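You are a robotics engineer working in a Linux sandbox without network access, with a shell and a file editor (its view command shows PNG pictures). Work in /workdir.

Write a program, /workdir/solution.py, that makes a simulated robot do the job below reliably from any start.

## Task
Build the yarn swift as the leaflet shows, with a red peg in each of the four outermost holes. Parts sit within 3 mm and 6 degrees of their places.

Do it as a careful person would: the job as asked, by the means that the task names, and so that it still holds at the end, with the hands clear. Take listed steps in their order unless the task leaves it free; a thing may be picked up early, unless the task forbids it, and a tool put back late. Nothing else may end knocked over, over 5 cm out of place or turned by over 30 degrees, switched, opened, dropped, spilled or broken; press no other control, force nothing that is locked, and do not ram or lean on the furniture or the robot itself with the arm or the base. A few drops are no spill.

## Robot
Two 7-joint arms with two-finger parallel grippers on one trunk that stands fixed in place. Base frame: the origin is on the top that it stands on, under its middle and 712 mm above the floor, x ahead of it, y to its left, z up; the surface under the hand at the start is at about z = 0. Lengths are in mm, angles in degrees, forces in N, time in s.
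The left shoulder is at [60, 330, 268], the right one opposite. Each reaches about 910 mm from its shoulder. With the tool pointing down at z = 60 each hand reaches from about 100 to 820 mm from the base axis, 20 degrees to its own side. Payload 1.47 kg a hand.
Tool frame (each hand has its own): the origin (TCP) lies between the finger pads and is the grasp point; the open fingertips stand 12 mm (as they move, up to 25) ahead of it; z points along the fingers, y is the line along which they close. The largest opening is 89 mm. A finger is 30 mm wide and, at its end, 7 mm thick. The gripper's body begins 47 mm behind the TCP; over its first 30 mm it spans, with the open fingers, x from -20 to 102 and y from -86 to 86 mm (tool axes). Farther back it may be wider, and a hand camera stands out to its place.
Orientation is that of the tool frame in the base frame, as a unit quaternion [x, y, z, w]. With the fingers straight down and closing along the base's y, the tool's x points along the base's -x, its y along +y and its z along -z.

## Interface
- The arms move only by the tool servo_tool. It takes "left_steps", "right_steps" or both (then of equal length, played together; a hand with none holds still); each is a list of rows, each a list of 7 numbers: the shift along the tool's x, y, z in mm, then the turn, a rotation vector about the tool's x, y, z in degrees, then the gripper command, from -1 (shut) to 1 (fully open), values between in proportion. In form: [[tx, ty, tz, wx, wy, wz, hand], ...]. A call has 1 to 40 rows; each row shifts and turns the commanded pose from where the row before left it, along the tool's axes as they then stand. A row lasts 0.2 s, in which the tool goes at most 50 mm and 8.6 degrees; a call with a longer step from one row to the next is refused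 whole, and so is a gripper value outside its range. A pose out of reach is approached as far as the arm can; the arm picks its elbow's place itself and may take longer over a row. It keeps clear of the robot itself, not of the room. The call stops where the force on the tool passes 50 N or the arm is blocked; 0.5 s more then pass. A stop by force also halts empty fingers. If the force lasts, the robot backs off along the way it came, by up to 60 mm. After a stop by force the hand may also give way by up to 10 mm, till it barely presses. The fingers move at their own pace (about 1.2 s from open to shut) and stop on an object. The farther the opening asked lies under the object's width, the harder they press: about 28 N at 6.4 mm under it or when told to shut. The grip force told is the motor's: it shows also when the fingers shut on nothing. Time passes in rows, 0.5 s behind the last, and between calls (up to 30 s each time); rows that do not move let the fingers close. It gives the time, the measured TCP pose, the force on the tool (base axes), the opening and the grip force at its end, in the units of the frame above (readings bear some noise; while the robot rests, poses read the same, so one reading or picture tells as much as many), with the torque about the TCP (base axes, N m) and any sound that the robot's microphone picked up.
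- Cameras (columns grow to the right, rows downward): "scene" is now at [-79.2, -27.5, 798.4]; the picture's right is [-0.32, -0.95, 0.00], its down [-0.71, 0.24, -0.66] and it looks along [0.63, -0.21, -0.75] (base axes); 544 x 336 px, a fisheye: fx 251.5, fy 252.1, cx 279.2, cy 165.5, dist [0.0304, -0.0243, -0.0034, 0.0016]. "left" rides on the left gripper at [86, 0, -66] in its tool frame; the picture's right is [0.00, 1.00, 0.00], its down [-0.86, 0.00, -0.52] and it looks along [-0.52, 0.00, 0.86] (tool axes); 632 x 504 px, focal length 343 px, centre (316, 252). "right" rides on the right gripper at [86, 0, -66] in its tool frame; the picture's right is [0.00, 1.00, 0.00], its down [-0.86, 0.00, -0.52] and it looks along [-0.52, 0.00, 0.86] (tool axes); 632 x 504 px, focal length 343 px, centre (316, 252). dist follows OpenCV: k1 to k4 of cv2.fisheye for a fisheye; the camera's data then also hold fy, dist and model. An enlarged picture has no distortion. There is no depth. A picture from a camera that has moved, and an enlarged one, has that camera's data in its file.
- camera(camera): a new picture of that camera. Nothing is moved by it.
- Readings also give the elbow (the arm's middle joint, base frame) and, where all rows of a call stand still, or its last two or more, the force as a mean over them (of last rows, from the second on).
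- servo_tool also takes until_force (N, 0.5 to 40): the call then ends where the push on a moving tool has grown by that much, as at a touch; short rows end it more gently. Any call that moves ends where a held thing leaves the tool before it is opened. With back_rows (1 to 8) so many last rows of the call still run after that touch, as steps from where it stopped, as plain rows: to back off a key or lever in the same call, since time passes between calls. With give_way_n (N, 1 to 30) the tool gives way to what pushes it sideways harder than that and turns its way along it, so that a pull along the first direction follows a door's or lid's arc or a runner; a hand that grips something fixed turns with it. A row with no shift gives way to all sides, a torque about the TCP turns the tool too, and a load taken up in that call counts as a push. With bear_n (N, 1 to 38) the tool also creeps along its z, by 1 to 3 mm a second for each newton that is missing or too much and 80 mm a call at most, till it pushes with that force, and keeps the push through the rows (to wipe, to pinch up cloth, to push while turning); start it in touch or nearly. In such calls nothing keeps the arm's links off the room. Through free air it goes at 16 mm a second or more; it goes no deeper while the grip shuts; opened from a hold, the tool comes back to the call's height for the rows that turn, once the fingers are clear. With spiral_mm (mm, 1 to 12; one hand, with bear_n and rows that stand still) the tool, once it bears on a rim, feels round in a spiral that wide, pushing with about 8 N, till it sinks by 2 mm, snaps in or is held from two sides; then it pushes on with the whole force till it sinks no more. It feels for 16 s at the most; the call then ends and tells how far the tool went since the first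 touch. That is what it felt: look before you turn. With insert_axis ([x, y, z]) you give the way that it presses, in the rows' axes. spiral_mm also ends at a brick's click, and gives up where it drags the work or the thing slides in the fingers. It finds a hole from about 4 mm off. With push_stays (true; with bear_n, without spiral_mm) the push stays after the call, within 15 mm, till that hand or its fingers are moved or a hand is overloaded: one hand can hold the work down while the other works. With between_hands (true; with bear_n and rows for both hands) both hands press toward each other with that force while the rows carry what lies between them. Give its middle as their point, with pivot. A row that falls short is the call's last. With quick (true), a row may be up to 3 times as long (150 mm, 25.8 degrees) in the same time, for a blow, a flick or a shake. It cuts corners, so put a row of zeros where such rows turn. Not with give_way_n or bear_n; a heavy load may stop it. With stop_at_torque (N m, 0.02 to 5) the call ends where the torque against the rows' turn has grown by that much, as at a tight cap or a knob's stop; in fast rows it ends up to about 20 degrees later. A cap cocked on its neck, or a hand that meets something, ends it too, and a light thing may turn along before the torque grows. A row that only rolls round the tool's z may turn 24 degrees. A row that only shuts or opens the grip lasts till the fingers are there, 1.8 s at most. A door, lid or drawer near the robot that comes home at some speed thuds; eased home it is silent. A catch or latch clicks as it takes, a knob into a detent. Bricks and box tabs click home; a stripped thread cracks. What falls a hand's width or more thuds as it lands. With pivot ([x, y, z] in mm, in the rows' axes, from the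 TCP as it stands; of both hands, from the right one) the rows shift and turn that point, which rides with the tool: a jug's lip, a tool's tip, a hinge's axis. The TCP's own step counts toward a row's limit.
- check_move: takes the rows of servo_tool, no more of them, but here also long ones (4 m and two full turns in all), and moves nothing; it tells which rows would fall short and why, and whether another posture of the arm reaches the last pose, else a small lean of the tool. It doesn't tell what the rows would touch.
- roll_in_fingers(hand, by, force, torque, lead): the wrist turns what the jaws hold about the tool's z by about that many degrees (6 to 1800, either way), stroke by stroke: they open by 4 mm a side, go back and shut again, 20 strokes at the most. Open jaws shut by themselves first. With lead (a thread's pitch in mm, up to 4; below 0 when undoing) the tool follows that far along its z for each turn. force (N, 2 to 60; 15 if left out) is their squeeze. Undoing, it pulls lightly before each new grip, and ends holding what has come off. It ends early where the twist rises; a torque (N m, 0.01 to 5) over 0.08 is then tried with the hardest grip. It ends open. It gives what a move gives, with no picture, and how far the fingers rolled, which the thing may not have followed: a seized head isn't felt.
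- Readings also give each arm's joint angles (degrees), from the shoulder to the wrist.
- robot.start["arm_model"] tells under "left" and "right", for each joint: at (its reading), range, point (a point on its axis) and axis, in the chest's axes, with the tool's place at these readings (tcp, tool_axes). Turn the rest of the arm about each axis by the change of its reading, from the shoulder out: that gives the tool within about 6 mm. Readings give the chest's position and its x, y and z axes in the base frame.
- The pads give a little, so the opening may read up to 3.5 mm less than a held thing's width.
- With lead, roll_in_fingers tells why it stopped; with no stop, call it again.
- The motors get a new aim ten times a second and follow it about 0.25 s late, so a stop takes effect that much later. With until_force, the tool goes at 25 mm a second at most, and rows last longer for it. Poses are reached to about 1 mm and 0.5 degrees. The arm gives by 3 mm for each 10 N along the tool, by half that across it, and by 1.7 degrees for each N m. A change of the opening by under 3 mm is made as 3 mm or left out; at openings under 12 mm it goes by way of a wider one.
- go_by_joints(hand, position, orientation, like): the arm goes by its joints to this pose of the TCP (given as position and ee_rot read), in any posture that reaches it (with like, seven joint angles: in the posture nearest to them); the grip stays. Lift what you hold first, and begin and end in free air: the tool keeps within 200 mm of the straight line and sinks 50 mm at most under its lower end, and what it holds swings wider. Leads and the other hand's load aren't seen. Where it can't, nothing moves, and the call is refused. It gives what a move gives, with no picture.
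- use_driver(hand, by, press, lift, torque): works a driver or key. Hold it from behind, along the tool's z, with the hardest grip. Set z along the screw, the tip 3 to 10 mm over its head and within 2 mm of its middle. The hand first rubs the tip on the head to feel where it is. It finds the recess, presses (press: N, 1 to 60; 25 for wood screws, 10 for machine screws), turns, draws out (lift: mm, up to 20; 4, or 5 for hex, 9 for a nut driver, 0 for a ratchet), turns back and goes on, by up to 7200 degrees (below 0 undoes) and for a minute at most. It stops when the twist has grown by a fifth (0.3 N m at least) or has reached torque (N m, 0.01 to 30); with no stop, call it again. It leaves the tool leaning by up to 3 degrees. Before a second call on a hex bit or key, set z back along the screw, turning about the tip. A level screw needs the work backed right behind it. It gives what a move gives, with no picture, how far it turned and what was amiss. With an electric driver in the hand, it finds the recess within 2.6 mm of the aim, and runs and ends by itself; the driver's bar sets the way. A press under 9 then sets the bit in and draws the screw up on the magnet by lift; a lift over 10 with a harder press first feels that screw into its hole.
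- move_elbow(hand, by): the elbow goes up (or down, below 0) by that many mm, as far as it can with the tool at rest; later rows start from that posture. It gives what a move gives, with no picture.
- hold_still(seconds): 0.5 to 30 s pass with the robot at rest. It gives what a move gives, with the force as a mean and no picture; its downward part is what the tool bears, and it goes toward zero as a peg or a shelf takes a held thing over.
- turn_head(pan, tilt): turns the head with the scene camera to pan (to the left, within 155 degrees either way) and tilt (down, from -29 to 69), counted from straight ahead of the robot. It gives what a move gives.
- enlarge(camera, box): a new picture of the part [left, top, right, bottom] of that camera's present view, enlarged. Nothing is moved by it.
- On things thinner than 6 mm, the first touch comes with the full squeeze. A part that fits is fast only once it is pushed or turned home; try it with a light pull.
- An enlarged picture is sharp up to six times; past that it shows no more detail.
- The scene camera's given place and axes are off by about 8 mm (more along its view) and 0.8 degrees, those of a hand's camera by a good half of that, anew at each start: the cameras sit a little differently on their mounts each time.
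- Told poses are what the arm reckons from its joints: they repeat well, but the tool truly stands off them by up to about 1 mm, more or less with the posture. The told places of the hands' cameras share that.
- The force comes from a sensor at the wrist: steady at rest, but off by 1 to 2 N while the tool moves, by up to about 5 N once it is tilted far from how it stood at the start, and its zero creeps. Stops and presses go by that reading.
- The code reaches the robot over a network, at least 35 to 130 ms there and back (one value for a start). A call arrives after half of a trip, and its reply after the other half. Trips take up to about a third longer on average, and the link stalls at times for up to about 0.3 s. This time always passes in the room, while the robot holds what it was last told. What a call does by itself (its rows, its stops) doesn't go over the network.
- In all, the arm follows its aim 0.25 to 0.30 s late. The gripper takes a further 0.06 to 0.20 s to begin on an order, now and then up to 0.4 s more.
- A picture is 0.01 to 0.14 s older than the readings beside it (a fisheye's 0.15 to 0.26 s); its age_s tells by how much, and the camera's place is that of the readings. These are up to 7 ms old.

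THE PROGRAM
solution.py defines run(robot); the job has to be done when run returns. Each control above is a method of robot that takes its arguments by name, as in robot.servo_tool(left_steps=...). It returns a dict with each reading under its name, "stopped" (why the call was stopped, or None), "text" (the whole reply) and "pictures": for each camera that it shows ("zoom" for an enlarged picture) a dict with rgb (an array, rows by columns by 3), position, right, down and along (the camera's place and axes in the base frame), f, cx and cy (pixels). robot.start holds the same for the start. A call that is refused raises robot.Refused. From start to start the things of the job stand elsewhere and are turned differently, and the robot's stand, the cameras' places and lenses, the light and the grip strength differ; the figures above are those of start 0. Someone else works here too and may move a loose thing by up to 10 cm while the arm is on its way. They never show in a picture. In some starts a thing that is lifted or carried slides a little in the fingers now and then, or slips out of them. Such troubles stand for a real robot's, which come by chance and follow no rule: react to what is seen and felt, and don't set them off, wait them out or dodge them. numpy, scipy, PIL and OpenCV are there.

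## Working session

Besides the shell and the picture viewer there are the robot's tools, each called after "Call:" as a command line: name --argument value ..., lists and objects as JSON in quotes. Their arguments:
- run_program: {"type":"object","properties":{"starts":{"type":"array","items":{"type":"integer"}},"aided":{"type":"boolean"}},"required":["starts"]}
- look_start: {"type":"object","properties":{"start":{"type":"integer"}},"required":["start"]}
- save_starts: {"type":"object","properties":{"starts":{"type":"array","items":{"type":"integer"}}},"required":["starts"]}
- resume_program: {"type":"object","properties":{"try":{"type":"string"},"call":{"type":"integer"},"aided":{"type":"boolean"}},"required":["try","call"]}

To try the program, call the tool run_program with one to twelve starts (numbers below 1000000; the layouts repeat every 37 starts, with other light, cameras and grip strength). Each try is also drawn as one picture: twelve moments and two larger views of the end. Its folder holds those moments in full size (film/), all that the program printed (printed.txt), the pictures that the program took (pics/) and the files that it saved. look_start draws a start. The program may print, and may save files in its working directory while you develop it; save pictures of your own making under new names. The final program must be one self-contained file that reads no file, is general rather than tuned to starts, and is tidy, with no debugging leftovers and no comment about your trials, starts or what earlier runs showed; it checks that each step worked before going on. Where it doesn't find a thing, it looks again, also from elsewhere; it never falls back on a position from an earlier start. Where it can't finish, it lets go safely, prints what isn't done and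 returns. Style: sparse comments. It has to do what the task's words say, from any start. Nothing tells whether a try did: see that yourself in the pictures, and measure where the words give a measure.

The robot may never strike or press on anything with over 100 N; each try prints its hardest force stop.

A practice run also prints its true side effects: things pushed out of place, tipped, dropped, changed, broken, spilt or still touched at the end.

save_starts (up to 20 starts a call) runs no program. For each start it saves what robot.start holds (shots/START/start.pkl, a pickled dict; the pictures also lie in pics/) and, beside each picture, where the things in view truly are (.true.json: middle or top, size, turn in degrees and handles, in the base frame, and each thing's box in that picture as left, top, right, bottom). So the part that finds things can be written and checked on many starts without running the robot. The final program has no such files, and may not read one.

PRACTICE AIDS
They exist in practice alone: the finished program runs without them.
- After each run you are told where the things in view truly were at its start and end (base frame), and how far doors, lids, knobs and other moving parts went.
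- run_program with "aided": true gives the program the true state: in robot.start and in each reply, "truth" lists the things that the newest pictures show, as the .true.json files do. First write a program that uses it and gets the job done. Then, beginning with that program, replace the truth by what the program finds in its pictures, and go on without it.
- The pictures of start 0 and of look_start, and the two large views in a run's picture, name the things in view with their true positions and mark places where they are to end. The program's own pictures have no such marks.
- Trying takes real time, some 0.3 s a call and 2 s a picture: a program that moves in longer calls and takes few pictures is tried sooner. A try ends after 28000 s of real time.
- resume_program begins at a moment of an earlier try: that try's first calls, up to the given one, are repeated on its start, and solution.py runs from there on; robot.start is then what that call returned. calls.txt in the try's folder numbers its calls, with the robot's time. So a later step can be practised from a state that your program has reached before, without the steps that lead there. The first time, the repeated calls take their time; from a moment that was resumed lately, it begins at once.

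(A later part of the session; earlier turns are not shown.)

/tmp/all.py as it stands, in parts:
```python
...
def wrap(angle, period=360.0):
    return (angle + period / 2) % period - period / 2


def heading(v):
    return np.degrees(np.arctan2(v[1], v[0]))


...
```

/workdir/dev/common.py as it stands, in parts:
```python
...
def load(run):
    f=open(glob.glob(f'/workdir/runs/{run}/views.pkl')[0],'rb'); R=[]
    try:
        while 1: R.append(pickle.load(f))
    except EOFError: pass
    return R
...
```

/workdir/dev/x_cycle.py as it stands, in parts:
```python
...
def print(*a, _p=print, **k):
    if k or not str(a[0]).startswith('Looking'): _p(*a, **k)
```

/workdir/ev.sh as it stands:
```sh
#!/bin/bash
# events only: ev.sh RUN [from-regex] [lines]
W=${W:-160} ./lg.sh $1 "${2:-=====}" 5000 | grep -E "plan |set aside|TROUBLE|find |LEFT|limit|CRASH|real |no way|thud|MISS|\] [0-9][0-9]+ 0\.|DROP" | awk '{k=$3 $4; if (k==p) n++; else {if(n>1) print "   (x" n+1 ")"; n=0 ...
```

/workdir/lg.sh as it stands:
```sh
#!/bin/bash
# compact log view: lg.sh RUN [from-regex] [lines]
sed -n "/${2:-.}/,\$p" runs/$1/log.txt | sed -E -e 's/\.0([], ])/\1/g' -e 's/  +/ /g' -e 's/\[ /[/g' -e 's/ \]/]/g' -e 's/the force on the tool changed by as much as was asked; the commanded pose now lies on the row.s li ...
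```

Call:
run_program --starts '[59,37,39,40,41,43,44,45,46,48,49,50]' --aided true

```text
start 59: the program ran to its end; ended at 560 s after 417 calls; force stops 0; side effects: none; picture: runs/037_start59/film.png
truly, at the start (base frame, mm): swift cross foot middle [353.0, 107.0, 18.0], turned -178.0 degrees; swift spindle middle [255.0, 50.0, 50.0], turned -90.0 degrees; swift collar middle [186.0, -147.0, 17.0], turned -118.0 degrees; plain swift arm middle [77.0, -63.0, 12.0], turned -102.0 degrees; teal swift arm middle [162.0, -492.0, 15.0], turned -91.0 degrees; swift peg middle [255.0, -480.0, 53.0], turned -90.0 degrees; swift peg middle [255.0, -565.0, 53.0], turned -90.0 degrees; swift peg middle [345.0, -565.0, 53.0], turned -90.0 degrees; jute pouch middle [635.0, 7.0, 310.0], turned -90.0 degrees; twine roll middle [623.0, -233.0, 246.0], turned -90.0 degrees; twine roll middle [623.0, -233.0, 322.0], turned -90.0 degrees; yarn swift leaflet middle [510.0, -250.0, 133.0], turned -90.0 degrees; twine roll middle [623.0, -297.0, 246.0], turned -90.0 degrees; big clear tub middle [623.0, -297.0, 296.0], turned -90.0 degrees; twine roll middle [623.0, -297.0, 322.0], turned -90.0 degrees; big tub lid middle [623.0, -297.0, 394.0], turned -90.0 degrees
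truly, at the end (base frame, mm): swift cross foot middle [285.0, -249.0, 18.0], turned -180.0 degrees; swift spindle middle [286.0, -249.0, 54.0], turned -136.0 degrees; swift collar middle [285.0, -249.0, 41.0], turned -148.0 degrees; plain swift arm middle [286.0, -248.0, 61.0], turned 135.0 degrees; teal swift arm middle [286.0, -248.0, 61.0], turned 46.0 degrees; swift peg middle [402.0, -130.0, 99.0], turned -27.0 degrees; swift peg middle [169.0, -131.0, 101.0], turned 16.0 degrees; swift peg middle [170.0, -366.0, 102.0], turned -75.0 degrees; swift peg middle [402.0, -365.0, 101.0], turned -62.0 degrees; felt pen middle [612.0, -24.0, 298.0], turned 56.0 degrees; paper towel roll middle [590.0, 533.0, 302.0], turned 90.0 degrees; jute pouch middle [635.0, 7.0, 310.0], turned -90.0 degrees; sealed crayon case middle [625.0, 236.0, 422.0], turned -90.0 degrees; left socket flap middle [579.0, 500.0, 4.0], turned to -0.0 degrees (shut 0.0, open 95.0); yarn swift leaflet middle [510.0, -250.0, 133.0], turned -90.0 degrees
truly, parts that move: left socket flap turns from 0 (shut) to 95 (open) degrees: -0 at the start, -0 to -0 on the way, -0 at the end
The yarn swift is built.

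start 37: the program ran to its end; ended at 651 s after 483 calls; force stops 0; side effects: none; picture: runs/037_start37/film.png
truly, at the start (base frame, mm): swift cross foot middle [365.0, -140.0, 18.0], turned -90.0 degrees; swift spindle middle [255.0, -100.0, 50.0], turned -90.0 degrees; swift collar middle [223.0, -325.0, 17.0], turned -19.0 degrees; plain swift arm middle [150.0, -205.0, 15.0], turned -90.0 degrees; teal swift arm middle [150.0, -595.0, 15.0], turned -90.0 degrees; swift peg middle [255.0, -630.0, 53.0], turned -90.0 degrees; swift peg middle [255.0, -715.0, 53.0], turned -90.0 degrees; swift peg middle [345.0, -630.0, 53.0], turned -90.0 degrees; swift peg middle [345.0, -715.0, 53.0], turned -90.0 degrees; felt pen middle [612.0, -130.0, 302.0], turned -99.0 degrees; felt pen middle [612.0, -145.0, 302.0], turned 50.0 degrees; felt pen middle [612.0, -174.0, 298.0], turned 56.0 degrees; felt pen middle [629.0, -163.0, 295.0], turned -165.0 degrees; jute pouch middle [635.0, -143.0, 310.0], turned -90.0 degrees; sealed crayon case middle [625.0, 86.0, 422.0], turned -90.0 degrees; twine roll middle [623.0, -383.0, 246.0], turned -90.0 degrees
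truly, at the end (base frame, mm): swift cross foot middle [285.0, -400.0, 18.0], turned -180.0 degrees; swift spindle middle [286.0, -400.0, 54.0], turned -150.0 degrees; swift collar middle [285.0, -400.0, 41.0], turned -32.0 degrees; plain swift arm middle [286.0, -399.0, 61.0], turned 135.0 degrees; teal swift arm middle [286.0, -399.0, 61.0], turned 46.0 degrees; swift peg middle [402.0, -281.0, 100.0], turned -29.0 degrees; swift peg middle [404.0, -515.0, 101.0], turned -59.0 degrees; swift peg middle [171.0, -517.0, 102.0], turned -104.0 degrees; swift peg middle [169.0, -284.0, 101.0], turned 143.0 degrees; coloured pencil middle [610.0, -751.0, 308.0], turned -133.0 degrees; coloured pencil middle [610.0, -771.0, 308.0], turned -146.0 degrees; paper towel roll middle [590.0, 383.0, 302.0], turned 90.0 degrees; coloured pencil middle [617.0, -721.0, 307.0], turned 117.0 degrees; coloured pencil middle [616.0, -778.0, 307.0], turned -155.0 degrees; coloured pencil middle [623.0, -764.0, 305.0], turned 143.0 degrees; coloured pencil middle [624.0, -705.0, 304.0], turned -135.0 degrees
truly, parts that move: left socket flap turns from 0 (shut) to 95 (open) degrees: -0 at the start, -0 to -0 on the way, -0 at the end
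Looking again: stopped in row 11 (right hand): the held thing left the tool; the commanded pose is now the measured one
Looking again: stopped in row 12 (right hand): the held thing left the tool; the commanded pose is now the measured one
The yarn swift is built.

start 39: the program ran to its end; ended at 523 s after 384 calls; force stops 0; side effects: none; picture: runs/037_start39/film.png
truly, at the start (base frame, mm): swift cross foot middle [328.0, -50.0, 18.0], turned 86.0 degrees; swift spindle middle [255.0, -50.0, 50.0], turned -90.0 degrees; swift collar middle [357.0, -307.0, 17.0], turned 37.0 degrees; plain swift arm middle [150.0, -155.0, 15.0], turned -90.0 degrees; teal swift arm middle [171.0, -499.0, 15.0], turned 177.0 degrees; swift peg middle [255.0, -580.0, 53.0], turned -90.0 degrees; swift peg middle [255.0, -665.0, 53.0], turned -90.0 degrees; swift peg middle [345.0, -580.0, 53.0], turned -90.0 degrees; swift peg middle [345.0, -665.0, 53.0], turned -90.0 degrees; felt pen middle [612.0, -95.0, 302.0], turned 50.0 degrees; felt pen middle [625.0, -99.0, 298.0], turned -103.0 degrees; felt pen middle [612.0, -124.0, 298.0], turned 56.0 degrees; felt pen middle [629.0, -113.0, 295.0], turned -165.0 degrees; jute pouch middle [635.0, -93.0, 310.0], turned -90.0 degrees; sealed crayon case middle [625.0, 136.0, 422.0], turned -90.0 degrees; twine roll middle [623.0, -333.0, 322.0], turned -90.0 degrees
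truly, at the end (base frame, mm): swift cross foot middle [285.0, -350.0, 18.0], turned 0.0 degrees; swift spindle middle [286.0, -351.0, 54.0], turned -149.0 degrees; swift collar middle [285.0, -350.0, 41.0], turned 0.0 degrees; plain swift arm middle [286.0, -351.0, 61.0], turned 135.0 degrees; teal swift arm middle [286.0, -350.0, 61.0], turned -135.0 degrees; swift peg middle [402.0, -234.0, 101.0], turned -15.0 degrees; swift peg middle [403.0, -468.0, 101.0], turned -44.0 degrees; swift peg middle [169.0, -467.0, 101.0], turned -105.0 degrees; swift peg middle [170.0, -234.0, 101.0], turned 1.0 degrees; coloured pencil middle [610.0, -701.0, 308.0], turned -133.0 degrees; coloured pencil middle [610.0, -721.0, 308.0], turned -146.0 degrees; coloured pencil middle [617.0, -671.0, 307.0], turned 117.0 degrees; coloured pencil middle [616.0, -728.0, 307.0], turned -155.0 degrees; paper towel roll middle [590.0, 433.0, 302.0], turned 90.0 degrees; jute pouch middle [635.0, -692.0, 310.0], turned -90.0 degrees; coloured pencil middle [654.0, -683.0, 310.0], turned -10.0 degrees
truly, parts that move: left socket flap turns from 0 (shut) to 95 (open) degrees: -0 at the start, -0 to -0 on the way, -0 at the end
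The yarn swift is built.

start 40: the program ran to its end; ended at 471 s after 355 calls; force stops 0; side effects: none; picture: runs/037_start40/film.png
truly, at the start (base frame, mm): swift cross foot middle [409.0, -17.0, 18.0], turned 111.0 degrees; swift spindle middle [255.0, -50.0, 50.0], turned -90.0 degrees; swift collar middle [325.0, -165.0, 17.0], turned -20.0 degrees; plain swift arm middle [150.0, -155.0, 15.0], turned -90.0 degrees; teal swift arm middle [130.0, -595.0, 15.0], turned 111.0 degrees; swift peg middle [255.0, -580.0, 53.0], turned -90.0 degrees; swift peg middle [255.0, -665.0, 53.0], turned -90.0 degrees; swift peg middle [345.0, -580.0, 53.0], turned -90.0 degrees; swift peg middle [345.0, -665.0, 53.0], turned -90.0 degrees; felt pen middle [612.0, -80.0, 302.0], turned -99.0 degrees; felt pen middle [612.0, -95.0, 302.0], turned 50.0 degrees; felt pen middle [612.0, -124.0, 298.0], turned 56.0 degrees; jute pouch middle [635.0, -93.0, 310.0], turned -90.0 degrees; sealed crayon case middle [625.0, 136.0, 422.0], turned -90.0 degrees; twine roll middle [623.0, -333.0, 322.0], turned -90.0 degrees; twine roll middle [623.0, -333.0, 246.0], turned -90.0 degrees
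truly, at the end (base frame, mm): swift cross foot middle [286.0, -350.0, 18.0], turned -1.0 degrees; swift spindle middle [286.0, -350.0, 54.0], turned -150.0 degrees; swift collar middle [285.0, -350.0, 41.0], turned -57.0 degrees; plain swift arm middle [286.0, -350.0, 61.0], turned 134.0 degrees; teal swift arm middle [286.0, -350.0, 61.0], turned -136.0 degrees; swift peg middle [404.0, -235.0, 101.0], turned -15.0 degrees; swift peg middle [401.0, -469.0, 101.0], turned -45.0 degrees; swift peg middle [167.0, -464.0, 101.0], turned -106.0 degrees; swift peg middle [172.0, -231.0, 101.0], turned -2.0 degrees; coloured pencil middle [610.0, -701.0, 308.0], turned -133.0 degrees; coloured pencil middle [617.0, -671.0, 307.0], turned 117.0 degrees; coloured pencil middle [616.0, -728.0, 307.0], turned -155.0 degrees; paper towel roll middle [590.0, 433.0, 302.0], turned 90.0 degrees; jute pouch middle [635.0, -692.0, 310.0], turned -90.0 degrees; coloured pencil middle [654.0, -683.0, 310.0], turned -10.0 degrees; felt pen middle [611.0, -882.0, 305.0], turned -52.0 degrees
truly, parts that move: left socket flap turns from 0 (shut) to 95 (open) degrees: -0 at the start, -0 to -0 on the way, -0 at the end
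The yarn swift is built.

start 41: the program ran to its end; ended at 493 s after 357 calls; force stops 0; side effects: none; picture: runs/037_start41/film.png
truly, at the start (base frame, mm): swift cross foot middle [365.0, -90.0, 18.0], turned -90.0 degrees; swift spindle middle [255.0, -50.0, 50.0], turned -90.0 degrees; swift collar middle [303.0, 4.0, 17.0], turned 150.0 degrees; plain swift arm middle [150.0, -155.0, 15.0], turned -90.0 degrees; teal swift arm middle [150.0, -545.0, 15.0], turned -90.0 degrees; swift peg middle [255.0, -580.0, 53.0], turned -90.0 degrees; swift peg middle [255.0, -665.0, 53.0], turned -90.0 degrees; swift peg middle [345.0, -580.0, 53.0], turned -90.0 degrees; swift peg middle [345.0, -665.0, 53.0], turned -90.0 degrees; jute pouch middle [635.0, -93.0, 310.0], turned -90.0 degrees; sealed crayon case middle [625.0, 136.0, 422.0], turned -90.0 degrees; twine roll middle [623.0, -333.0, 322.0], turned -90.0 degrees; twine roll middle [623.0, -333.0, 246.0], turned -90.0 degrees; yarn swift leaflet middle [510.0, -350.0, 133.0], turned -90.0 degrees; twine roll middle [623.0, -397.0, 322.0], turned -90.0 degrees; big clear tub middle [623.0, -397.0, 296.0], turned -90.0 degrees
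truly, at the end (base frame, mm): swift cross foot middle [286.0, -350.0, 18.0], turned 179.0 degrees; swift spindle middle [286.0, -349.0, 54.0], turned -149.0 degrees; swift collar middle [286.0, -349.0, 41.0], turned 95.0 degrees; plain swift arm middle [286.0, -349.0, 61.0], turned 133.0 degrees; teal swift arm middle [286.0, -349.0, 61.0], turned 44.0 degrees; swift peg middle [406.0, -235.0, 101.0], turned -15.0 degrees; swift peg middle [399.0, -469.0, 101.0], turned -44.0 degrees; swift peg middle [166.0, -463.0, 101.0], turned -106.0 degrees; swift peg middle [172.0, -229.0, 101.0], turned -1.0 degrees; coloured pencil middle [610.0, -701.0, 308.0], turned -133.0 degrees; coloured pencil middle [610.0, -721.0, 308.0], turned -146.0 degrees; coloured pencil middle [617.0, -671.0, 307.0], turned 117.0 degrees; coloured pencil middle [616.0, -728.0, 307.0], turned -155.0 degrees; paper towel roll middle [590.0, 433.0, 302.0], turned 90.0 degrees; jute pouch middle [635.0, -692.0, 310.0], turned -90.0 degrees; coloured pencil middle [654.0, -683.0, 310.0], turned -10.0 degrees
truly, parts that move: left socket flap turns from 0 (shut) to 95 (open) degrees: -0 at the start, -0 to -0 on the way, -0 at the end
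The yarn swift is built.

start 43: the program ran to its end; ended at 490 s after 363 calls; force stops 0; side effects: none; picture: runs/037_start43/film.png
truly, at the start (base frame, mm): swift cross foot middle [365.0, -90.0, 18.0], turned -90.0 degrees; swift spindle middle [255.0, -50.0, 50.0], turned -90.0 degrees; swift collar middle [261.0, -5.0, 17.0], turned 110.0 degrees; plain swift arm middle [161.0, -194.0, 15.0], turned 87.0 degrees; teal swift arm middle [162.0, -587.0, 15.0], turned 75.0 degrees; swift peg middle [255.0, -580.0, 53.0], turned -90.0 degrees; swift peg middle [255.0, -665.0, 53.0], turned -90.0 degrees; swift peg middle [345.0, -580.0, 53.0], turned -90.0 degrees; swift peg middle [345.0, -665.0, 53.0], turned -90.0 degrees; felt pen middle [612.0, -124.0, 298.0], turned 56.0 degrees; jute pouch middle [635.0, -93.0, 310.0], turned -90.0 degrees; felt pen middle [629.0, -113.0, 295.0], turned -165.0 degrees; sealed crayon case middle [625.0, 137.0, 422.0], turned -90.0 degrees; twine roll middle [624.0, -333.0, 246.0], turned -90.0 degrees; twine roll middle [624.0, -333.0, 322.0], turned -90.0 degrees; yarn swift leaflet middle [510.0, -350.0, 133.0], turned -90.0 degrees
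truly, at the end (base frame, mm): swift cross foot middle [285.0, -350.0, 18.0], turned 180.0 degrees; swift spindle middle [285.0, -350.0, 54.0], turned -150.0 degrees; swift collar middle [285.0, -350.0, 41.0], turned 46.0 degrees; plain swift arm middle [285.0, -350.0, 61.0], turned -45.0 degrees; teal swift arm middle [285.0, -350.0, 61.0], turned -135.0 degrees; swift peg middle [402.0, -234.0, 101.0], turned -15.0 degrees; swift peg middle [401.0, -467.0, 101.0], turned -45.0 degrees; swift peg middle [168.0, -466.0, 101.0], turned -106.0 degrees; swift peg middle [169.0, -233.0, 101.0], turned 0.0 degrees; coloured pencil middle [610.0, -701.0, 308.0], turned -133.0 degrees; coloured pencil middle [610.0, -720.0, 308.0], turned -146.0 degrees; coloured pencil middle [617.0, -670.0, 307.0], turned 117.0 degrees; paper towel roll middle [590.0, 433.0, 302.0], turned 90.0 degrees; coloured pencil middle [616.0, -728.0, 307.0], turned -155.0 degrees; coloured pencil middle [623.0, -714.0, 305.0], turned 143.0 degrees; coloured pencil middle [624.0, -655.0, 304.0], turned -135.0 degrees
truly, parts that move: left socket flap turns from 0 (shut) to 95 (open) degrees: -0 at the start, -0 to -0 on the way, -0 at the end
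The yarn swift is built.

start 44: the program ran to its end; ended at 540 s after 406 calls; force stops 0; side effects: none; picture: runs/037_start44/film.png
truly, at the start (base frame, mm): swift cross foot middle [397.0, -55.0, 17.0], turned 5.0 degrees; swift collar middle [351.0, -416.0, 17.0], turned -152.0 degrees; plain swift arm middle [154.0, -99.0, 15.0], turned 98.0 degrees; teal swift arm middle [126.0, -648.0, 15.0], turned -107.0 degrees; swift peg middle [255.0, -580.0, 53.0], turned -90.0 degrees; swift peg middle [255.0, -665.0, 53.0], turned -90.0 degrees; swift peg middle [345.0, -580.0, 53.0], turned -90.0 degrees; swift peg middle [345.0, -665.0, 53.0], turned -90.0 degrees; felt pen middle [613.0, -64.0, 298.0], turned -100.0 degrees; felt pen middle [612.0, -80.0, 302.0], turned -99.0 degrees; felt pen middle [612.0, -95.0, 302.0], turned 50.0 degrees; felt pen middle [612.0, -124.0, 298.0], turned 56.0 degrees; jute pouch middle [635.0, -93.0, 310.0], turned -90.0 degrees; felt pen middle [629.0, -113.0, 295.0], turned -165.0 degrees; sealed crayon case middle [625.0, 137.0, 422.0], turned -90.0 degrees; twine roll middle [624.0, -333.0, 322.0], turned -90.0 degrees
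truly, at the end (base frame, mm): swift cross foot middle [285.0, -350.0, 18.0], turned 0.0 degrees; swift spindle middle [285.0, -350.0, 54.0], turned -149.0 degrees; swift collar middle [285.0, -350.0, 41.0], turned -139.0 degrees; plain swift arm middle [285.0, -351.0, 61.0], turned -45.0 degrees; teal swift arm middle [285.0, -350.0, 61.0], turned 44.0 degrees; swift peg middle [402.0, -235.0, 101.0], turned -15.0 degrees; swift peg middle [401.0, -468.0, 101.0], turned -42.0 degrees; swift peg middle [169.0, -234.0, 101.0], turned 0.0 degrees; coloured pencil middle [610.0, -701.0, 308.0], turned -133.0 degrees; coloured pencil middle [610.0, -720.0, 308.0], turned -146.0 degrees; coloured pencil middle [617.0, -670.0, 307.0], turned 117.0 degrees; coloured pencil middle [616.0, -728.0, 307.0], turned -155.0 degrees; paper towel roll middle [590.0, 433.0, 302.0], turned 90.0 degrees; jute pouch middle [635.0, -692.0, 310.0], turned -90.0 degrees; coloured pencil middle [654.0, -683.0, 310.0], turned -10.0 degrees; felt pen middle [612.0, -882.0, 305.0], turned -52.0 degrees
truly, parts that move: left socket flap turns from 0 (shut) to 95 (open) degrees: -0 at the start, -0 to -0 on the way, -0 at the end
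Looking again: the collar isn't where it was seen
Looking again: stopped in row 5 (right hand): the held thing left the tool; the commanded pose is now the measured one
The yarn swift is built.

start 45: the program ran to its end; ended at 473 s after 344 calls; force stops 0; side effects: none; picture: runs/037_start45/film.png
truly, at the start (base frame, mm): swift cross foot middle [362.0, -12.0, 18.0], turned 96.0 degrees; swift spindle middle [255.0, 0.0, 50.0], turned -90.0 degrees; swift collar middle [208.0, -365.0, 17.0], turned -13.0 degrees; plain swift arm middle [150.0, -105.0, 15.0], turned -90.0 degrees; teal swift arm middle [131.0, -577.0, 15.0], turned -116.0 degrees; swift peg middle [255.0, -530.0, 53.0], turned -90.0 degrees; swift peg middle [255.0, -615.0, 53.0], turned -90.0 degrees; swift peg middle [345.0, -615.0, 53.0], turned -90.0 degrees; jute pouch middle [635.0, -43.0, 310.0], turned -90.0 degrees; sealed crayon case middle [625.0, 187.0, 422.0], turned -90.0 degrees; twine roll middle [624.0, -283.0, 322.0], turned -90.0 degrees; twine roll middle [624.0, -283.0, 246.0], turned -90.0 degrees; yarn swift leaflet middle [510.0, -300.0, 133.0], turned -90.0 degrees; twine roll middle [624.0, -347.0, 322.0], turned -90.0 degrees; big clear tub middle [624.0, -347.0, 296.0], turned -90.0 degrees; twine roll middle [624.0, -347.0, 246.0], turned -90.0 degrees
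truly, at the end (base frame, mm): swift cross foot middle [285.0, -300.0, 18.0], turned 0.0 degrees; swift spindle middle [285.0, -300.0, 54.0], turned -135.0 degrees; swift collar middle [285.0, -300.0, 41.0], turned 8.0 degrees; plain swift arm middle [285.0, -300.0, 61.0], turned 135.0 degrees; teal swift arm middle [285.0, -300.0, 61.0], turned 45.0 degrees; swift peg middle [402.0, -183.0, 101.0], turned -15.0 degrees; swift peg middle [401.0, -417.0, 101.0], turned -45.0 degrees; swift peg middle [168.0, -417.0, 101.0], turned -91.0 degrees; swift peg middle [169.0, -183.0, 101.0], turned 16.0 degrees; coloured pencil middle [610.0, -651.0, 308.0], turned -133.0 degrees; coloured pencil middle [610.0, -670.0, 308.0], turned -146.0 degrees; coloured pencil middle [617.0, -620.0, 307.0], turned 117.0 degrees; coloured pencil middle [616.0, -678.0, 307.0], turned -155.0 degrees; paper towel roll middle [590.0, 483.0, 302.0], turned 90.0 degrees; jute pouch middle [635.0, -642.0, 310.0], turned -90.0 degrees; coloured pencil middle [654.0, -633.0, 310.0], turned -10.0 degrees
truly, parts that move: left socket flap turns from 0 (shut) to 95 (open) degrees: -0 at the start, -0 to -0 on the way, -0 at the end
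The yarn swift is built.

start 46: the program ran to its end; ended at 572 s after 435 calls; force stops 0; side effects: none; picture: runs/037_start46/film.png
truly, at the start (base frame, mm): swift cross foot middle [377.0, -281.0, 18.0], turned -91.0 degrees; swift collar middle [244.0, -180.0, 17.0], turned -84.0 degrees; plain swift arm middle [150.0, -155.0, 15.0], turned -90.0 degrees; teal swift arm middle [138.0, -644.0, 15.0], turned 73.0 degrees; swift peg middle [255.0, -580.0, 53.0], turned -90.0 degrees; swift peg middle [255.0, -665.0, 53.0], turned -90.0 degrees; swift peg middle [345.0, -580.0, 53.0], turned -90.0 degrees; swift peg middle [345.0, -665.0, 53.0], turned -90.0 degrees; felt pen middle [612.0, -124.0, 298.0], turned 56.0 degrees; jute pouch middle [635.0, -93.0, 310.0], turned -90.0 degrees; sealed crayon case middle [625.0, 136.0, 422.0], turned -90.0 degrees; twine roll middle [623.0, -333.0, 246.0], turned -90.0 degrees; yarn swift leaflet middle [510.0, -350.0, 133.0], turned -90.0 degrees; twine roll middle [623.0, -333.0, 322.0], turned -90.0 degrees; twine roll middle [623.0, -397.0, 246.0], turned -90.0 degrees; big clear tub middle [623.0, -397.0, 296.0], turned -90.0 degrees
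truly, at the end (base frame, mm): swift cross foot middle [284.0, -350.0, 18.0], turned -180.0 degrees; swift spindle middle [284.0, -350.0, 54.0], turned -147.0 degrees; swift collar middle [284.0, -350.0, 41.0], turned -135.0 degrees; plain swift arm middle [283.0, -351.0, 61.0], turned 136.0 degrees; teal swift arm middle [283.0, -351.0, 61.0], turned -135.0 degrees; swift peg middle [399.0, -234.0, 101.0], turned -14.0 degrees; swift peg middle [402.0, -465.0, 101.0], turned -43.0 degrees; swift peg middle [167.0, -468.0, 101.0], turned -105.0 degrees; swift peg middle [164.0, -236.0, 101.0], turned 0.0 degrees; coloured pencil middle [610.0, -701.0, 308.0], turned -133.0 degrees; coloured pencil middle [610.0, -721.0, 308.0], turned -146.0 degrees; coloured pencil middle [617.0, -671.0, 307.0], turned 117.0 degrees; coloured pencil middle [616.0, -728.0, 307.0], turned -155.0 degrees; paper towel roll middle [590.0, 433.0, 302.0], turned 90.0 degrees; coloured pencil middle [623.0, -714.0, 305.0], turned 143.0 degrees; jute pouch middle [635.0, -692.0, 310.0], turned -90.0 degrees
truly, parts that move: left socket flap turns from 0 (shut) to 95 (open) degrees: -0 at the start, -0 to -0 on the way, -0 at the end
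Looking again: the cross foot isn't where it was seen
The yarn swift is built.

start 48: the program ran to its end; ended at 535 s after 375 calls; force stops 0; side effects: none; picture: runs/037_start48/film.png
truly, at the start (base frame, mm): swift cross foot middle [387.0, 44.0, 18.0], turned -166.0 degrees; swift spindle middle [255.0, 50.0, 50.0], turned -90.0 degrees; swift collar middle [341.0, -76.0, 17.0], turned -164.0 degrees; plain swift arm middle [150.0, -55.0, 15.0], turned -90.0 degrees; teal swift arm middle [127.0, -571.0, 15.0], turned -71.0 degrees; swift peg middle [255.0, -480.0, 53.0], turned -90.0 degrees; swift peg middle [255.0, -565.0, 53.0], turned -90.0 degrees; swift peg middle [345.0, -480.0, 53.0], turned -90.0 degrees; swift peg middle [345.0, -565.0, 53.0], turned -90.0 degrees; jute pouch middle [635.0, 7.0, 310.0], turned -90.0 degrees; twine roll middle [624.0, -233.0, 246.0], turned -90.0 degrees; yarn swift leaflet middle [510.0, -250.0, 133.0], turned -90.0 degrees; twine roll middle [624.0, -233.0, 322.0], turned -90.0 degrees; twine roll middle [624.0, -297.0, 246.0], turned -90.0 degrees; big clear tub middle [624.0, -297.0, 296.0], turned -90.0 degrees; twine roll middle [624.0, -297.0, 322.0], turned -90.0 degrees
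truly, at the end (base frame, mm): swift cross foot middle [284.0, -250.0, 18.0], turned 180.0 degrees; swift spindle middle [284.0, -250.0, 54.0], turned -135.0 degrees; swift collar middle [285.0, -251.0, 41.0], turned -174.0 degrees; plain swift arm middle [284.0, -250.0, 61.0], turned 135.0 degrees; teal swift arm middle [284.0, -250.0, 61.0], turned 44.0 degrees; swift peg middle [402.0, -135.0, 101.0], turned -16.0 degrees; swift peg middle [167.0, -133.0, 101.0], turned 1.0 degrees; swift peg middle [166.0, -365.0, 101.0], turned -76.0 degrees; swift peg middle [400.0, -366.0, 101.0], turned -61.0 degrees; felt pen middle [612.0, 20.0, 302.0], turned -99.0 degrees; felt pen middle [612.0, 5.0, 302.0], turned 50.0 degrees; felt pen middle [612.0, -24.0, 298.0], turned 56.0 degrees; felt pen middle [629.0, -13.0, 295.0], turned -165.0 degrees; jute pouch middle [635.0, 7.0, 310.0], turned -90.0 degrees; paper towel roll middle [590.0, 533.0, 302.0], turned 90.0 degrees; sealed crayon case middle [625.0, 237.0, 422.0], turned -90.0 degrees
truly, parts that move: left socket flap turns from 0 (shut) to 95 (open) degrees: -0 at the start, -0 to -0 on the way, -0 at the end
Looking again: the collar isn't where it was seen
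The yarn swift is built.

start 49: the program ran to its end; ended at 534 s after 387 calls; force stops 0; side effects: none; picture: runs/037_start49/film.png
truly, at the start (base frame, mm): swift cross foot middle [365.0, 110.0, 18.0], turned -90.0 degrees; swift spindle middle [255.0, 150.0, 50.0], turned -90.0 degrees; swift collar middle [205.0, 167.0, 17.0], turned 67.0 degrees; plain swift arm middle [150.0, 45.0, 15.0], turned -90.0 degrees; teal swift arm middle [209.0, -173.0, 15.0], turned -91.0 degrees; swift peg middle [255.0, -380.0, 53.0], turned -90.0 degrees; swift peg middle [255.0, -465.0, 53.0], turned -90.0 degrees; swift peg middle [345.0, -380.0, 53.0], turned -90.0 degrees; swift peg middle [345.0, -465.0, 53.0], turned -90.0 degrees; twine roll middle [623.0, -133.0, 246.0], turned -90.0 degrees; yarn swift leaflet middle [510.0, -150.0, 133.0], turned -90.0 degrees; twine roll middle [623.0, -133.0, 322.0], turned -90.0 degrees; twine roll middle [623.0, -197.0, 246.0], turned -90.0 degrees; coloured pencil middle [610.0, -521.0, 308.0], turned -146.0 degrees; coloured pencil middle [610.0, -501.0, 308.0], turned -133.0 degrees; jute pouch middle [635.0, 107.0, 310.0], turned -90.0 degrees
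truly, at the end (base frame, mm): swift cross foot middle [284.0, -150.0, 18.0], turned 180.0 degrees; swift spindle middle [284.0, -149.0, 54.0], turned -120.0 degrees; swift collar middle [284.0, -149.0, 41.0], turned 43.0 degrees; plain swift arm middle [285.0, -149.0, 61.0], turned 135.0 degrees; teal swift arm middle [284.0, -149.0, 61.0], turned -135.0 degrees; swift peg middle [401.0, -32.0, 101.0], turned -30.0 degrees; swift peg middle [168.0, -33.0, 101.0], turned 15.0 degrees; swift peg middle [168.0, -266.0, 101.0], turned -45.0 degrees; swift peg middle [401.0, -266.0, 101.0], turned -60.0 degrees; felt pen middle [613.0, 136.0, 298.0], turned -100.0 degrees; felt pen middle [612.0, 120.0, 302.0], turned -99.0 degrees; felt pen middle [612.0, 105.0, 302.0], turned 50.0 degrees; jute pouch middle [635.0, 107.0, 310.0], turned -90.0 degrees; sealed crayon case middle [625.0, 336.0, 422.0], turned -90.0 degrees; paper towel roll middle [590.0, 633.0, 302.0], turned 90.0 degrees; yarn swift leaflet middle [510.0, -150.0, 133.0], turned -90.0 degrees
The yarn swift is built.

start 50: the program ran to its end; ended at 543 s after 382 calls; force stops 0; side effects: none; picture: runs/037_start50/film.png
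truly, at the start (base frame, mm): swift cross foot middle [320.0, -83.0, 18.0], turned 93.0 degrees; swift spindle middle [255.0, -50.0, 50.0], turned -90.0 degrees; swift collar middle [386.0, -19.0, 17.0], turned -132.0 degrees; plain swift arm middle [150.0, -155.0, 15.0], turned -90.0 degrees; teal swift arm middle [150.0, -545.0, 15.0], turned -90.0 degrees; swift peg middle [255.0, -580.0, 53.0], turned -90.0 degrees; swift peg middle [255.0, -665.0, 53.0], turned -90.0 degrees; swift peg middle [345.0, -580.0, 53.0], turned -90.0 degrees; swift peg middle [345.0, -665.0, 53.0], turned -90.0 degrees; jute pouch middle [635.0, -93.0, 310.0], turned -90.0 degrees; sealed crayon case middle [625.0, 136.0, 422.0], turned -90.0 degrees; twine roll middle [623.0, -333.0, 322.0], turned -90.0 degrees; twine roll middle [623.0, -333.0, 246.0], turned -90.0 degrees; yarn swift leaflet middle [510.0, -350.0, 133.0], turned -90.0 degrees; twine roll middle [623.0, -397.0, 322.0], turned -90.0 degrees; big tub lid middle [623.0, -397.0, 394.0], turned -90.0 degrees
truly, at the end (base frame, mm): swift cross foot middle [285.0, -350.0, 18.0], turned 0.0 degrees; swift spindle middle [285.0, -350.0, 54.0], turned -149.0 degrees; swift collar middle [285.0, -350.0, 41.0], turned 178.0 degrees; plain swift arm middle [285.0, -350.0, 61.0], turned 135.0 degrees; teal swift arm middle [285.0, -350.0, 61.0], turned 44.0 degrees; swift peg middle [403.0, -234.0, 101.0], turned -15.0 degrees; swift peg middle [401.0, -467.0, 101.0], turned -60.0 degrees; swift peg middle [168.0, -465.0, 101.0], turned -105.0 degrees; swift peg middle [169.0, -232.0, 101.0], turned 15.0 degrees; coloured pencil middle [610.0, -701.0, 308.0], turned -133.0 degrees; coloured pencil middle [617.0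, -671.0, 307.0], turned 117.0 degrees; coloured pencil middle [616.0, -728.0, 307.0], turned -155.0 degrees; paper towel roll middle [590.0, 433.0, 302.0], turned 90.0 degrees; coloured pencil middle [623.0, -714.0, 305.0], turned 143.0 degrees; jute pouch middle [635.0, -692.0, 310.0], turned -90.0 degrees; coloured pencil middle [654.0, -683.0, 310.0], turned -10.0 degrees
truly, parts that move: left socket flap turns from 0 (shut) to 95 (open) degrees: -0 at the start, -0 to -0 on the way, -0 at the end
The yarn swift is built.
```

```bash
cd /workdir && cp -r src src_bak6; timeout 400 python dev/rel.py $(ls runs | grep ^037); for s in 41 46 40; do echo == $s; tac runs/037_start$s/log.txt | sed '/plan peg/q' | tac | grep -E "lag|straighten|swift (plain|teal) arm [123] |locate (plain|teal)|servo|gap" | sed -E -e 's/\.0([], ])/\1/g' -e 's/  +/ /g' | cut -c1-130 | tail -22; done
```

```text
start37 t+ n1 g0.6 z100>101 F-0.2 | t- n2 g-0.5 z102>102 F-0.5 | p+ n3 g-0.2 z101>101 F-0.2 | p- n4 g0.1 z100>101 F0.4
start39 t+ n1 g0.4 z100>101 F-0.1 | t- n2 g0.2 z101>101 F-0.1 | p+ n3 g-0.2 z101>101 F-0.5 | p- n4 g-0.0 z101>101 F-0.5
start40 t+ n1 g0.6 z102>101 F-0.4 | t- n2 g-0.1 z101>101 F-0.2 | p+ n3 g-0.0 z101>101 F-0.1 | p- n4 g0.0 z101>101 F-0.3
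start41 t+ n1 g-0.8 z101>101 F0.0 | t- n2 g0.5 z102>101 F-0.3 | p+ n3 g0.4 z101>101 F0.2 | p- n4 g0.5 z102>101 F0.0
start43 t+ n1 g0.6 z100>101 F0.3 | t- n2 g0.2 z101>101 F0.3 | p+ n3 g0.2 z100>101 F0.3 | p- n4 g-0.1 z101>101 F0.7
start44 t+ n1 g0.5 z102>101 F0.1 | t- n2 g0.2 z101>101 F0.6 | p+ n3 g-0.3 z101>101 F0.4 | p- n4 g0.5 z101>101 F0.4
start45 t+ n1 g-0.5 z101>101 F-0.6 | t- n2 g0.2 z101>101 F-0.8 | p+ n3 g0.8 z101>101 F-0.8 | p- n4 g-0.1 z101>101 F-0.8
start46 t+ n1 g0.2 z100>101 F-0.3 | t- n2 g-0.3 z101>101 F-0.7 | p+ n3 g-0.6 z101>101 F-0.5 | p- n4 g0.1 z101>101 F-0.2
start48 t+ n1 g-0.0 z101>101 F0.1 | t- n2 g0.3 z102>101 F-0.1 | p- n3 g0.7 z102>101 F0.2 | p+ n4 g1.0 z102>101 F0.2
start49 t+ n1 g1.0 z103>101 F-0.1 | t- n2 g1.0 z101>101 F-0.5 | p- n3 g0.1 z101>101 F-0.1 | p+ n4 g0.2 z100>101 F-0.6
start50 t+ n1 g-0.2 z101>101 F0.0 | t- n2 g0.6 z102>101 F-0.4 | p+ n3 g0.5 z102>101 F-0.3 | p- n4 g0.6 z102>101 F-0.3
start59 t+ n1 g0.8 z103>100 F-0.2 | t- n2 g0.4 z103>102 F0.1 | p- n3 g-0.1 z101>101 F0.3 | p+ n4 g0.5 z101>101 F0.1
== 41
[324 458] lag plain arm 0.27
[324 458] lag teal arm 0.56
[324 458] straighten [ 0.4 0.4 -0. ] 0.00
[327 461] swift teal arm 3 0.73 [-0.5 -0.3 -0. 0. -0. 0.2] T [286, -349, 61] 44.0/0 e[-1.3 -1.6 -0.2]
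[327 461] swift plain arm 2 0.95 [ 0. 0.1 0.1 0. -0. 0. ] T [286, -349, 61] 134.0/0 e[-0.7 -0.8 -0.5]
[327 461] lag plain arm 0.34
[327 461] lag teal arm 0.78
[327 461] straighten [ 0.5 0.3 -0. ] 0.00
[330 464] swift teal arm 3 0.70 [-0.4 -0.3 -0. 0.1 0. 0.1] T [286, -349, 61] 44.0/0 e[-1.5 -1.7 -0.4]
[330 464] swift plain arm 2 0.97 [-0. 0. 0.1 -0. 0. -0. ] T [286, -349, 61] 133.0/0 e[-0.5 -0.6 -0.5]
[330 464] lag plain arm 0.21
[330 464] lag teal arm 0.78
[330 464] straighten [-0.3 0.3 -0. ] 0.00
[333 467] swift teal arm 3 0.73 [-0.3 -0.3 -0. 0.1 0.1 0.1] T [286, -349, 61] 44.0/0 e[-1.6 -1.8 -0.4]
[333 467] swift plain arm 2 0.95 [-0. 0. 0.1 0. -0.1 -0. ] T [286, -349, 61] 133.0/0 e[-0.4 -0.4 -0.4]
[337 471] swift teal arm 3 0.69 [-0.1 -0.3 0. -0. -0.1 -0. ] T [286, -349, 61] 44.0/0 e[-2.2 -2.1 -0.6]
[337 471] swift plain arm 2 0.98 [ 0.2 0.1 0. -0. -0.1 0.1] T [286, -349, 61] 133.0/0 e[-0.7 -0.3 -0.5]
[337 471] gap 0.8 (0.5) z 101.1 miss 0.6 off 0.7 T [172, -229, 102] -1.0/0 e[-0.9 -0.5 -0.9]
[341 475] swift teal arm 3 0.74 [-0. -0.2 -0. 0.2 -0.1 0.1] T [286, -349, 61] 44.0/0 e[-1.8 -2.5 -0.6]
[341 475] swift plain arm 3 0.95 [-0. -0.1 0. -0.7 0.6 0. ] T [286, -349, 61] 133.0/0 e[-0.3 -0.5 -0.6]
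[357 493] locate plain arm [161, 162, 163, 164] 1 0.83 [-0.2 0.7 1. 0.2 0.3 -0.2] T [286, -349, 61] 133.0/0 e[-0.5 -0. 0.4]
[357 493] locate teal arm [161, 162, 163, 164] 1 0.84 [ 1.6 2.1 1.2 -0.1 0.9 -0.6] T [286, -349, 61] 44.0/0 e[-0.2 -0.6 0.6]
== 46
[401 524] swift teal arm 3 0.86 [ 0.4 -0.9 0.3 0.9 0.2 -0.2] T [283, -350, 61] -135.0/0 e[0.2 0.3 0.1]
[401 524] swift plain arm 2 0.97 [-0.6 -0.4 0.2 0.7 -0.4 -0.5] T [283, -350, 61] 135.0/0 e[ 0.4 -0.2 0.8]
[404 527] swift teal arm 3 0.83 [-0.2 -0.2 0. 0.1 0.1 0. ] T [283, -350, 61] -135.0/0 e[0.3 0.2 0. ]
[404 527] swift plain arm 2 0.95 [-0. -0. -0.1 0.2 -0.1 -0. ] T [283, -350, 61] 135.0/0 e[ 0.6 -0.1 0.7]
[408 544] swift teal arm 3 0.85 [-0.2 -0.2 0. 0.2 0. 0.1] T [283, -351, 61] -135.0/0 e[0.2 1.1 0. ]
[408 544] swift plain arm 2 0.89 [-0.1 -0. -0. 0.2 -0.1 -0.1] T [284, -351, 61] 135.0/0 e[-0.4 0.9 0.7]
[408 544] gap 9.1 (9.0) z 110.1 miss 0.3 off 0.3 T [168, -234, 111] 0.0/1 e[-1.5 -0.3 -0.9]
[408 544] lag plain arm -0.57
[408 544] lag teal arm -0.41
[408 544] straighten [-2.7 -2.3 -0. ] 0.00
[411 546] swift teal arm 3 0.86 [ 0.1 -0.1 0. -0.1 0. -0.1] T [283, -351, 61] -135.0/0 e[-0.8 -0.1 -0.2]
[411 546] swift plain arm 2 0.88 [ 0.5 0.4 -0.2 -0.1 -0. 0.4] T [283, -351, 61] 136.0/0 e[0.1 0.2 0.2]
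[411 546] lag plain arm 0.23
[411 546] lag teal arm -0.15
[411 546] straighten [ 0.3 0.4 -0. ] 0.00
[415 550] swift teal arm 3 0.83 [ 0.1 -0.1 0.1 -0. -0.1 -0.1] T [283, -351, 61] -135.0/0 e[-0.8 -0.1 -0.3]
[415 550] swift plain arm 2 0.92 [ 0.1 0.1 0. 0.1 -0.1 0.1] T [283, -351, 61] 136.0/0 e[0. 0.4 0. ]
[415 550] gap -0.1 (0.0) z 100.8 miss 0 off 0.3 T [165, -236, 101] 0.0/1 e[-1.4 -0.8 -0.2]
[419 554] swift teal arm 3 0.80 [ 0.2 -0.2 0. 0.1 -0.1 -0. ] T [283, -351, 61] -135.0/0 e[-0.7 -0.4 -0.1]
[419 554] swift plain arm 3 0.93 [-0. 0. 0.1 -0.3 0.5 -0. ] T [283, -351, 61] 136.0/0 e[-0.1 0.4 0.3]
[435 572] locate plain arm [197, 198, 199, 200] 1 0.80 [ 0.3 0.3 0.2 -0.6 0.6 -0.1] T [283, -351, 61] 136.0/0 e[0.2 0.7 0.5]
[435 572] locate teal arm [197, 198, 199, 200] 1 0.79 [ 0.9 0.5 0.4 -0.1 0.5 -0.4] T [283, -351, 61] -135.0/0 e[0.2 0.2 0.4]
== 40
[324 426] swift teal arm 3 0.88 [ 0. -0.5 0.1 0.1 -0. -0.1] T [285, -350, 61] -136.0/0 e[ 0.4 -0.3 0.8]
[324 426] swift plain arm 2 0.99 [ 0.3 0.2 -0.1 0.2 -0.4 0.3] T [286, -349, 61] 134.0/0 e[-0. -1.2 0.8]
[327 430] swift teal arm 3 0.93 [-0.4 -0.4 -0. 0.1 -0.1 0.1] T [285, -350, 61] -136.0/0 e[-0.1 -0.7 0.8]
[327 430] swift plain arm 2 0.99 [-0. 0. -0. 0.1 -0.1 -0. ] T [286, -349, 61] 134.0/0 e[-0.1 -1.2 0.8]
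[331 446] swift teal arm 3 0.93 [-0.2 -0.4 -0. 0.2 0.1 -0. ] T [286, -350, 61] -136.0/0 e[-0.8 -1.7 0.6]
[331 446] swift plain arm 2 0.99 [ 0.1 0. -0.1 0.2 -0.2 0.1] T [286, -350, 61] 134.0/0 e[ 0.4 -0.8 0.5]
[331 446] gap 8.8 (8.5) z 109.1 miss 0.4 off 0.7 T [172, -231, 109] -1.0/0 e[-0.4 -0.8 0.1]
[331 446] lag plain arm 0.17
[331 446] lag teal arm 0.08
[331 446] straighten [-0.3 -0.5 -0. ] 0.00
[335 450] swift teal arm 3 0.94 [-0.1 -0.3 -0. -0. -0.1 0. ] T [286, -350, 61] -136.0/0 e[-1. -2.1 0.6]
[335 450] swift plain arm 2 0.99 [ 0. 0.1 -0.1 0.1 -0. 0. ] T [286, -350, 61] 134.0/0 e[ 0.3 -0.8 0.5]
[335 450] gap 0.4 (-0.1) z 101.2 miss 0.3 off 0.9 T [172, -231, 101] -1.0/0 e[-0.2 -0.7 0.2]
[339 453] swift teal arm 3 0.88 [-0.3 -0.2 -0.1 0. -0. 0.1] T [286, -350, 61] -136.0/0 e[-1.1 -2.1 0.5]
[339 453] swift plain arm 3 0.99 [ 0.1 0. 0.3 -0. -0. -0. ] T [286, -350, 61] 134.0/0 e[ 0.5 -0.7 0.7]
[355 471] locate plain arm [159, 160, 161, 162] 1 0.95 [-0.8 -0. -1. -0.1 0.6 -0.4] T [286, -350, 61] 134.0/0 e[ 0.3 -0.1 -0.2]
[355 471] locate teal arm [159, 160, 161, 162] 1 0.92 [ 0.6 1.4 -0.7 -0.2 0.8 -0.3] T [286, -350, 61] -136.0/0 e[-0.1 -0.2 -0.2]
```

```bash
cd /workdir && for s in 37 44 48; do echo == $s; W=150 ./ev.sh 037_start$s "=====" 100 | grep -vE "MISS .* 0\.[6-9][0-9] |plan (peg|cross|spindle|plain|teal|collar) [a-z ]*[0-3]" | head -24; done
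```

```text
== 37
[74 115] locate spindle [27 28] 55 0.86 [-0.3 0.1 -23.6 1.4 -1.1 -0.] T [255 -100 78] -91.0/1 e[-0. -0.8 0.5]
[132 170] plan plain arm 9 13 24 [26. 15. 30.] [65.2 213.2 32.9 24.9 -0.4 -0.1] [-23.6 298.2 78.9 -21.5 -0. 0.] z 283
[147 198] .servo_tool r11 LEFT THE TOOL [239.1 -113.9 283.7] [0.1 0.6 -0.2] 0.0
[147 198] TROUBLE r11 LEFT THE TOOL 
[163 216] MISS plain arm [57 58 59 60] 1 0.15 [1.4 -1.1 -1.7 -0.5 -0.4 -2.4] T [187 -189 15] -93.0/0 e[-9.4 -2.8 28.3]
[163 216] MISS plain arm [57 58 59 60] 11 0.17 [1.9 0.8 -2. -0.3 -0.3 1.6] T [187 -189 15] -93.0/0 e[99.4 -211.3 43.8]
[163 216] find plain arm 8 0.93 T [187 -189 15] -93.0/0 e[-0.7 -0.3 -0.1]
[174 216] plan plain arm 6.7 10 24 [0. 0. 30.] [39.7 161.6 36. 47.1 -11.1 10.2] [-12.7 203.1 81.9 -32.3 8. 12.7] z 226
   (x4)
[384 500] .servo_tool r12 LEFT THE TOOL [337.3 -547.8 176.4] [0.1 1 -0.1] 0.0
[384 500] TROUBLE r12 LEFT THE TOOL 
[400 519] MISS peg [165 166 167 168] 1 0.29 [3.2 -1.4 0.2 1.5 0.2 0.] T [407 -669 13] 54.0/84 e[-59.3 -47.2 85.4]
[400 519] MISS peg [165 166 167 168] 5 0.28 [175.8 -426. -48.7 -1.7 0.3 -135.9] T [407 -669 13] 54.0/84 e[-64. -42. 39.3]
[400 519] find peg 12 0.89 T [407 -669 13] 54.0/84 e[-0.4 -0.4 0.3]
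[400 519] no plan peg 81 0 0.0
[401 519] plan peg 6 0 24 [0. 0. 30.] [-44.6 456.3 39.5 3.4 -0.4 7.1] [33.4 221.3 252.4 -8.4 -2.6 0.4] z 229
[483 651] real 942 cpu 73 pictures 199
== 44
[29 44] plan cross foot 4.1 0 24 [0. 0. 30.] [42.5 401.3 36.2 -37.3 10.7 13.9] [-6.2 184.1 35.1 6.1 -1.6 14.9] z 141
[98 135] MISS collar [37 38 39 40] 1 0.53 [0. -0. 0. -0.1 -0. -0.] T [336 -475 17] -162.0/0 e[15. 58.8 0.5]
[98 135] TROUBLE the collar isn't where it was seen
[113 153] MISS collar [41 42 43 44] 1 0.11 [1.5 0.1 -0.9 0.2 -0.3 0.] T [336 -475 17] -162.0/0 e[-49.4 125.2 22.9]
[113 153] find collar 4 0.98 T [336 -475 17] -162.0/0 e[-0.2 -0.2 0.3]
[154 208] .servo_tool r5 LEFT THE TOOL [148.7 -60.5 62.9] [0.3 -0.4 0.1] 0.0
[154 208] TROUBLE r5 LEFT THE TOOL 
   (x4)
[406 540] real 808 cpu 49 pictures 179
== 48
[96 144] MISS collar [35 36 37 38] 1 0.51 [0. 0. 0. -0.1 0.1 0.] T [346 -168 17] -165.0/0 e[-4.4 92.1 0.2]
[96 144] TROUBLE the collar isn't where it was seen
[111 162] MISS collar [39 40 41 42] 1 0.20 [-1.6 -0. -0.9 0.1 -0. -0.] T [346 -168 17] -165.0/0 e[-63.2 -83.2 22.5]
[111 162] find collar 4 0.99 T [346 -168 17] -165.0/0 e[-0. -0.5 -0.3]
   (x4)
[375 534] real 791 cpu 47 pictures 169
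```

```bash
cd /workdir && cat > /tmp/f.py <<'E'
exec(open('/workdir/dev/common.py').read())
for run in sys.argv[1:]:
    R=load(run); out=[]; last=None
    for r in R:
        if r['held']!=last and r['held'] is None and r['parts']:
            P=r['parts'][0][1]; out.append('%d:%.1f,%.1f/%.1f'%(last,P[0,3]-285,wrap(P[1,3],50),wrap(heading(P[:,0]),90)))
        last=r['held']
    T=[t for r in R[-4:] for t in r['truth'] if 'foot' in t['name']]
    print(run[9:],' '.join(out[-8:]),{(t['name'][6],t['centre'][0]-285,wrap(t['centre'][1],50),wrap(t['yaw'],90)) for t in T})
E
timeout 300 python /tmp/f.py $(ls runs | grep ^037)
```

```text
37 4:-0.6,-0.6/0.0 5:0.1,-0.6/0.0 6:-0.2,-0.6/0.1 7:-0.5,0.3/0.1 8:-1.1,-0.3/0.1 9:-1.0,-0.3/0.0 9:-0.5,-0.8/-0.0 9:-0.4,-1.0/-0.0 {('c', 0.0, 0.0, 0.0)}
39 2:-0.1,-0.1/-0.2 3:-0.0,-0.1/-0.3 4:0.4,0.1/-0.4 5:0.0,-0.2/-0.1 6:-0.7,-0.7/-0.4 7:0.4,0.8/0.1 8:-0.3,0.7/-0.2 9:0.2,-0.4/-0.2 {('c', 0.0, 0.0, 0.0)}
40 2:-0.1,-0.1/0.0 3:-0.4,-0.2/0.1 4:0.7,0.9/-1.1 5:0.4,-0.2/-0.5 6:-0.6,-1.2/-1.1 7:0.6,-0.8/-0.5 8:-0.4,1.0/-1.3 9:0.7,-1.2/-1.1 {('c', 1.0, 0.0, -1.0)}
41 2:-0.7,0.1/-0.1 3:-0.5,0.3/-0.2 4:-0.2,-0.1/-0.6 5:-0.3,0.5/-1.2 6:-0.4,-0.5/-0.9 7:0.5,0.2/-1.2 8:-0.4,0.4/-1.6 9:-0.5,-0.1/-1.6 {('c', 1.0, 0.0, -1.0)}
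43 2:0.2,-0.2/-0.1 3:-0.1,0.1/0.0 4:-0.4,0.6/-0.1 5:-0.2,-0.1/0.1 6:-0.8,-0.1/0.1 7:-0.1,-0.4/0.1 8:-0.6,0.9/-0.1 9:0.1,0.3/-0.2 {('c', 0.0, 0.0, 0.0)}
44 2:-0.5,0.3/0.0 3:-0.3,0.2/-0.0 4:0.2,0.2/-0.1 5:-0.1,-0.6/0.3 6:-0.4,-0.7/-0.0 7:0.0,-0.5/0.0 8:-0.2,-0.4/0.1 9:0.3,-0.3/-0.1 {('c', 0.0, 0.0, 0.0)}
45 2:-0.8,-0.0/0.1 3:-1.3,0.4/-0.1 4:-1.0,0.4/-0.1 5:-0.7,-0.6/0.3 6:-1.1,-0.7/0.1 7:-0.9,0.5/0.2 8:-1.5,0.7/0.1 9:-0.5,-0.7/-0.1 {('c', 0.0, 0.0, 0.0)}
46 3:-0.7,0.5/0.4 4:-1.8,-0.2/0.5 4:-1.7,-0.1/0.5 5:-2.1,0.2/0.0 6:-2.1,-0.5/0.6 7:-2.1,1.4/1.1 8:-2.5,0.8/0.3 9:-2.9,-1.7/1.0 {('c', -1.0, 0.0, 0.0)}
48 2:-0.5,0.0/-0.3 3:-0.4,-0.7/-0.2 4:-0.8,-0.1/-0.2 5:0.1,-1.0/-0.0 6:-0.4,-1.3/-0.3 7:-0.4,0.3/-0.2 8:0.1,-0.5/-0.2 9:-1.0,-0.5/-0.3 {('c', -1.0, 0.0, 0.0)}
49 2:-0.6,0.9/0.3 3:-0.5,0.7/-0.0 4:-0.5,0.9/0.1 5:-0.4,0.6/0.2 6:-1.1,-0.8/0.4 7:-0.7,0.9/0.1 8:0.1,0.1/-0.1 9:-0.7,0.7/0.1 {('c', -1.0, 0.0, 0.0)}
50 2:-0.5,0.7/0.0 3:-0.6,0.9/0.0 4:-0.2,0.7/-0.1 5:-0.6,0.7/0.3 6:-0.7,0.3/0.0 7:-0.4,1.1/0.1 8:-0.6,0.8/-0.1 9:-0.4,0.2/-0.1 {('c', 0.0, 0.0, 0.0)}
59 3:-1.4,0.7/0.5 4:-0.6,0.8/0.5 5:-0.8,0.8/0.5 5:-1.1,0.0/0.8 6:-1.6,0.2/0.7 7:-0.9,1.4/0.5 8:-0.6,-0.9/0.0 9:-1.6,2.1/0.4 {('c', 0.0, 1.0, 0.0)}
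```

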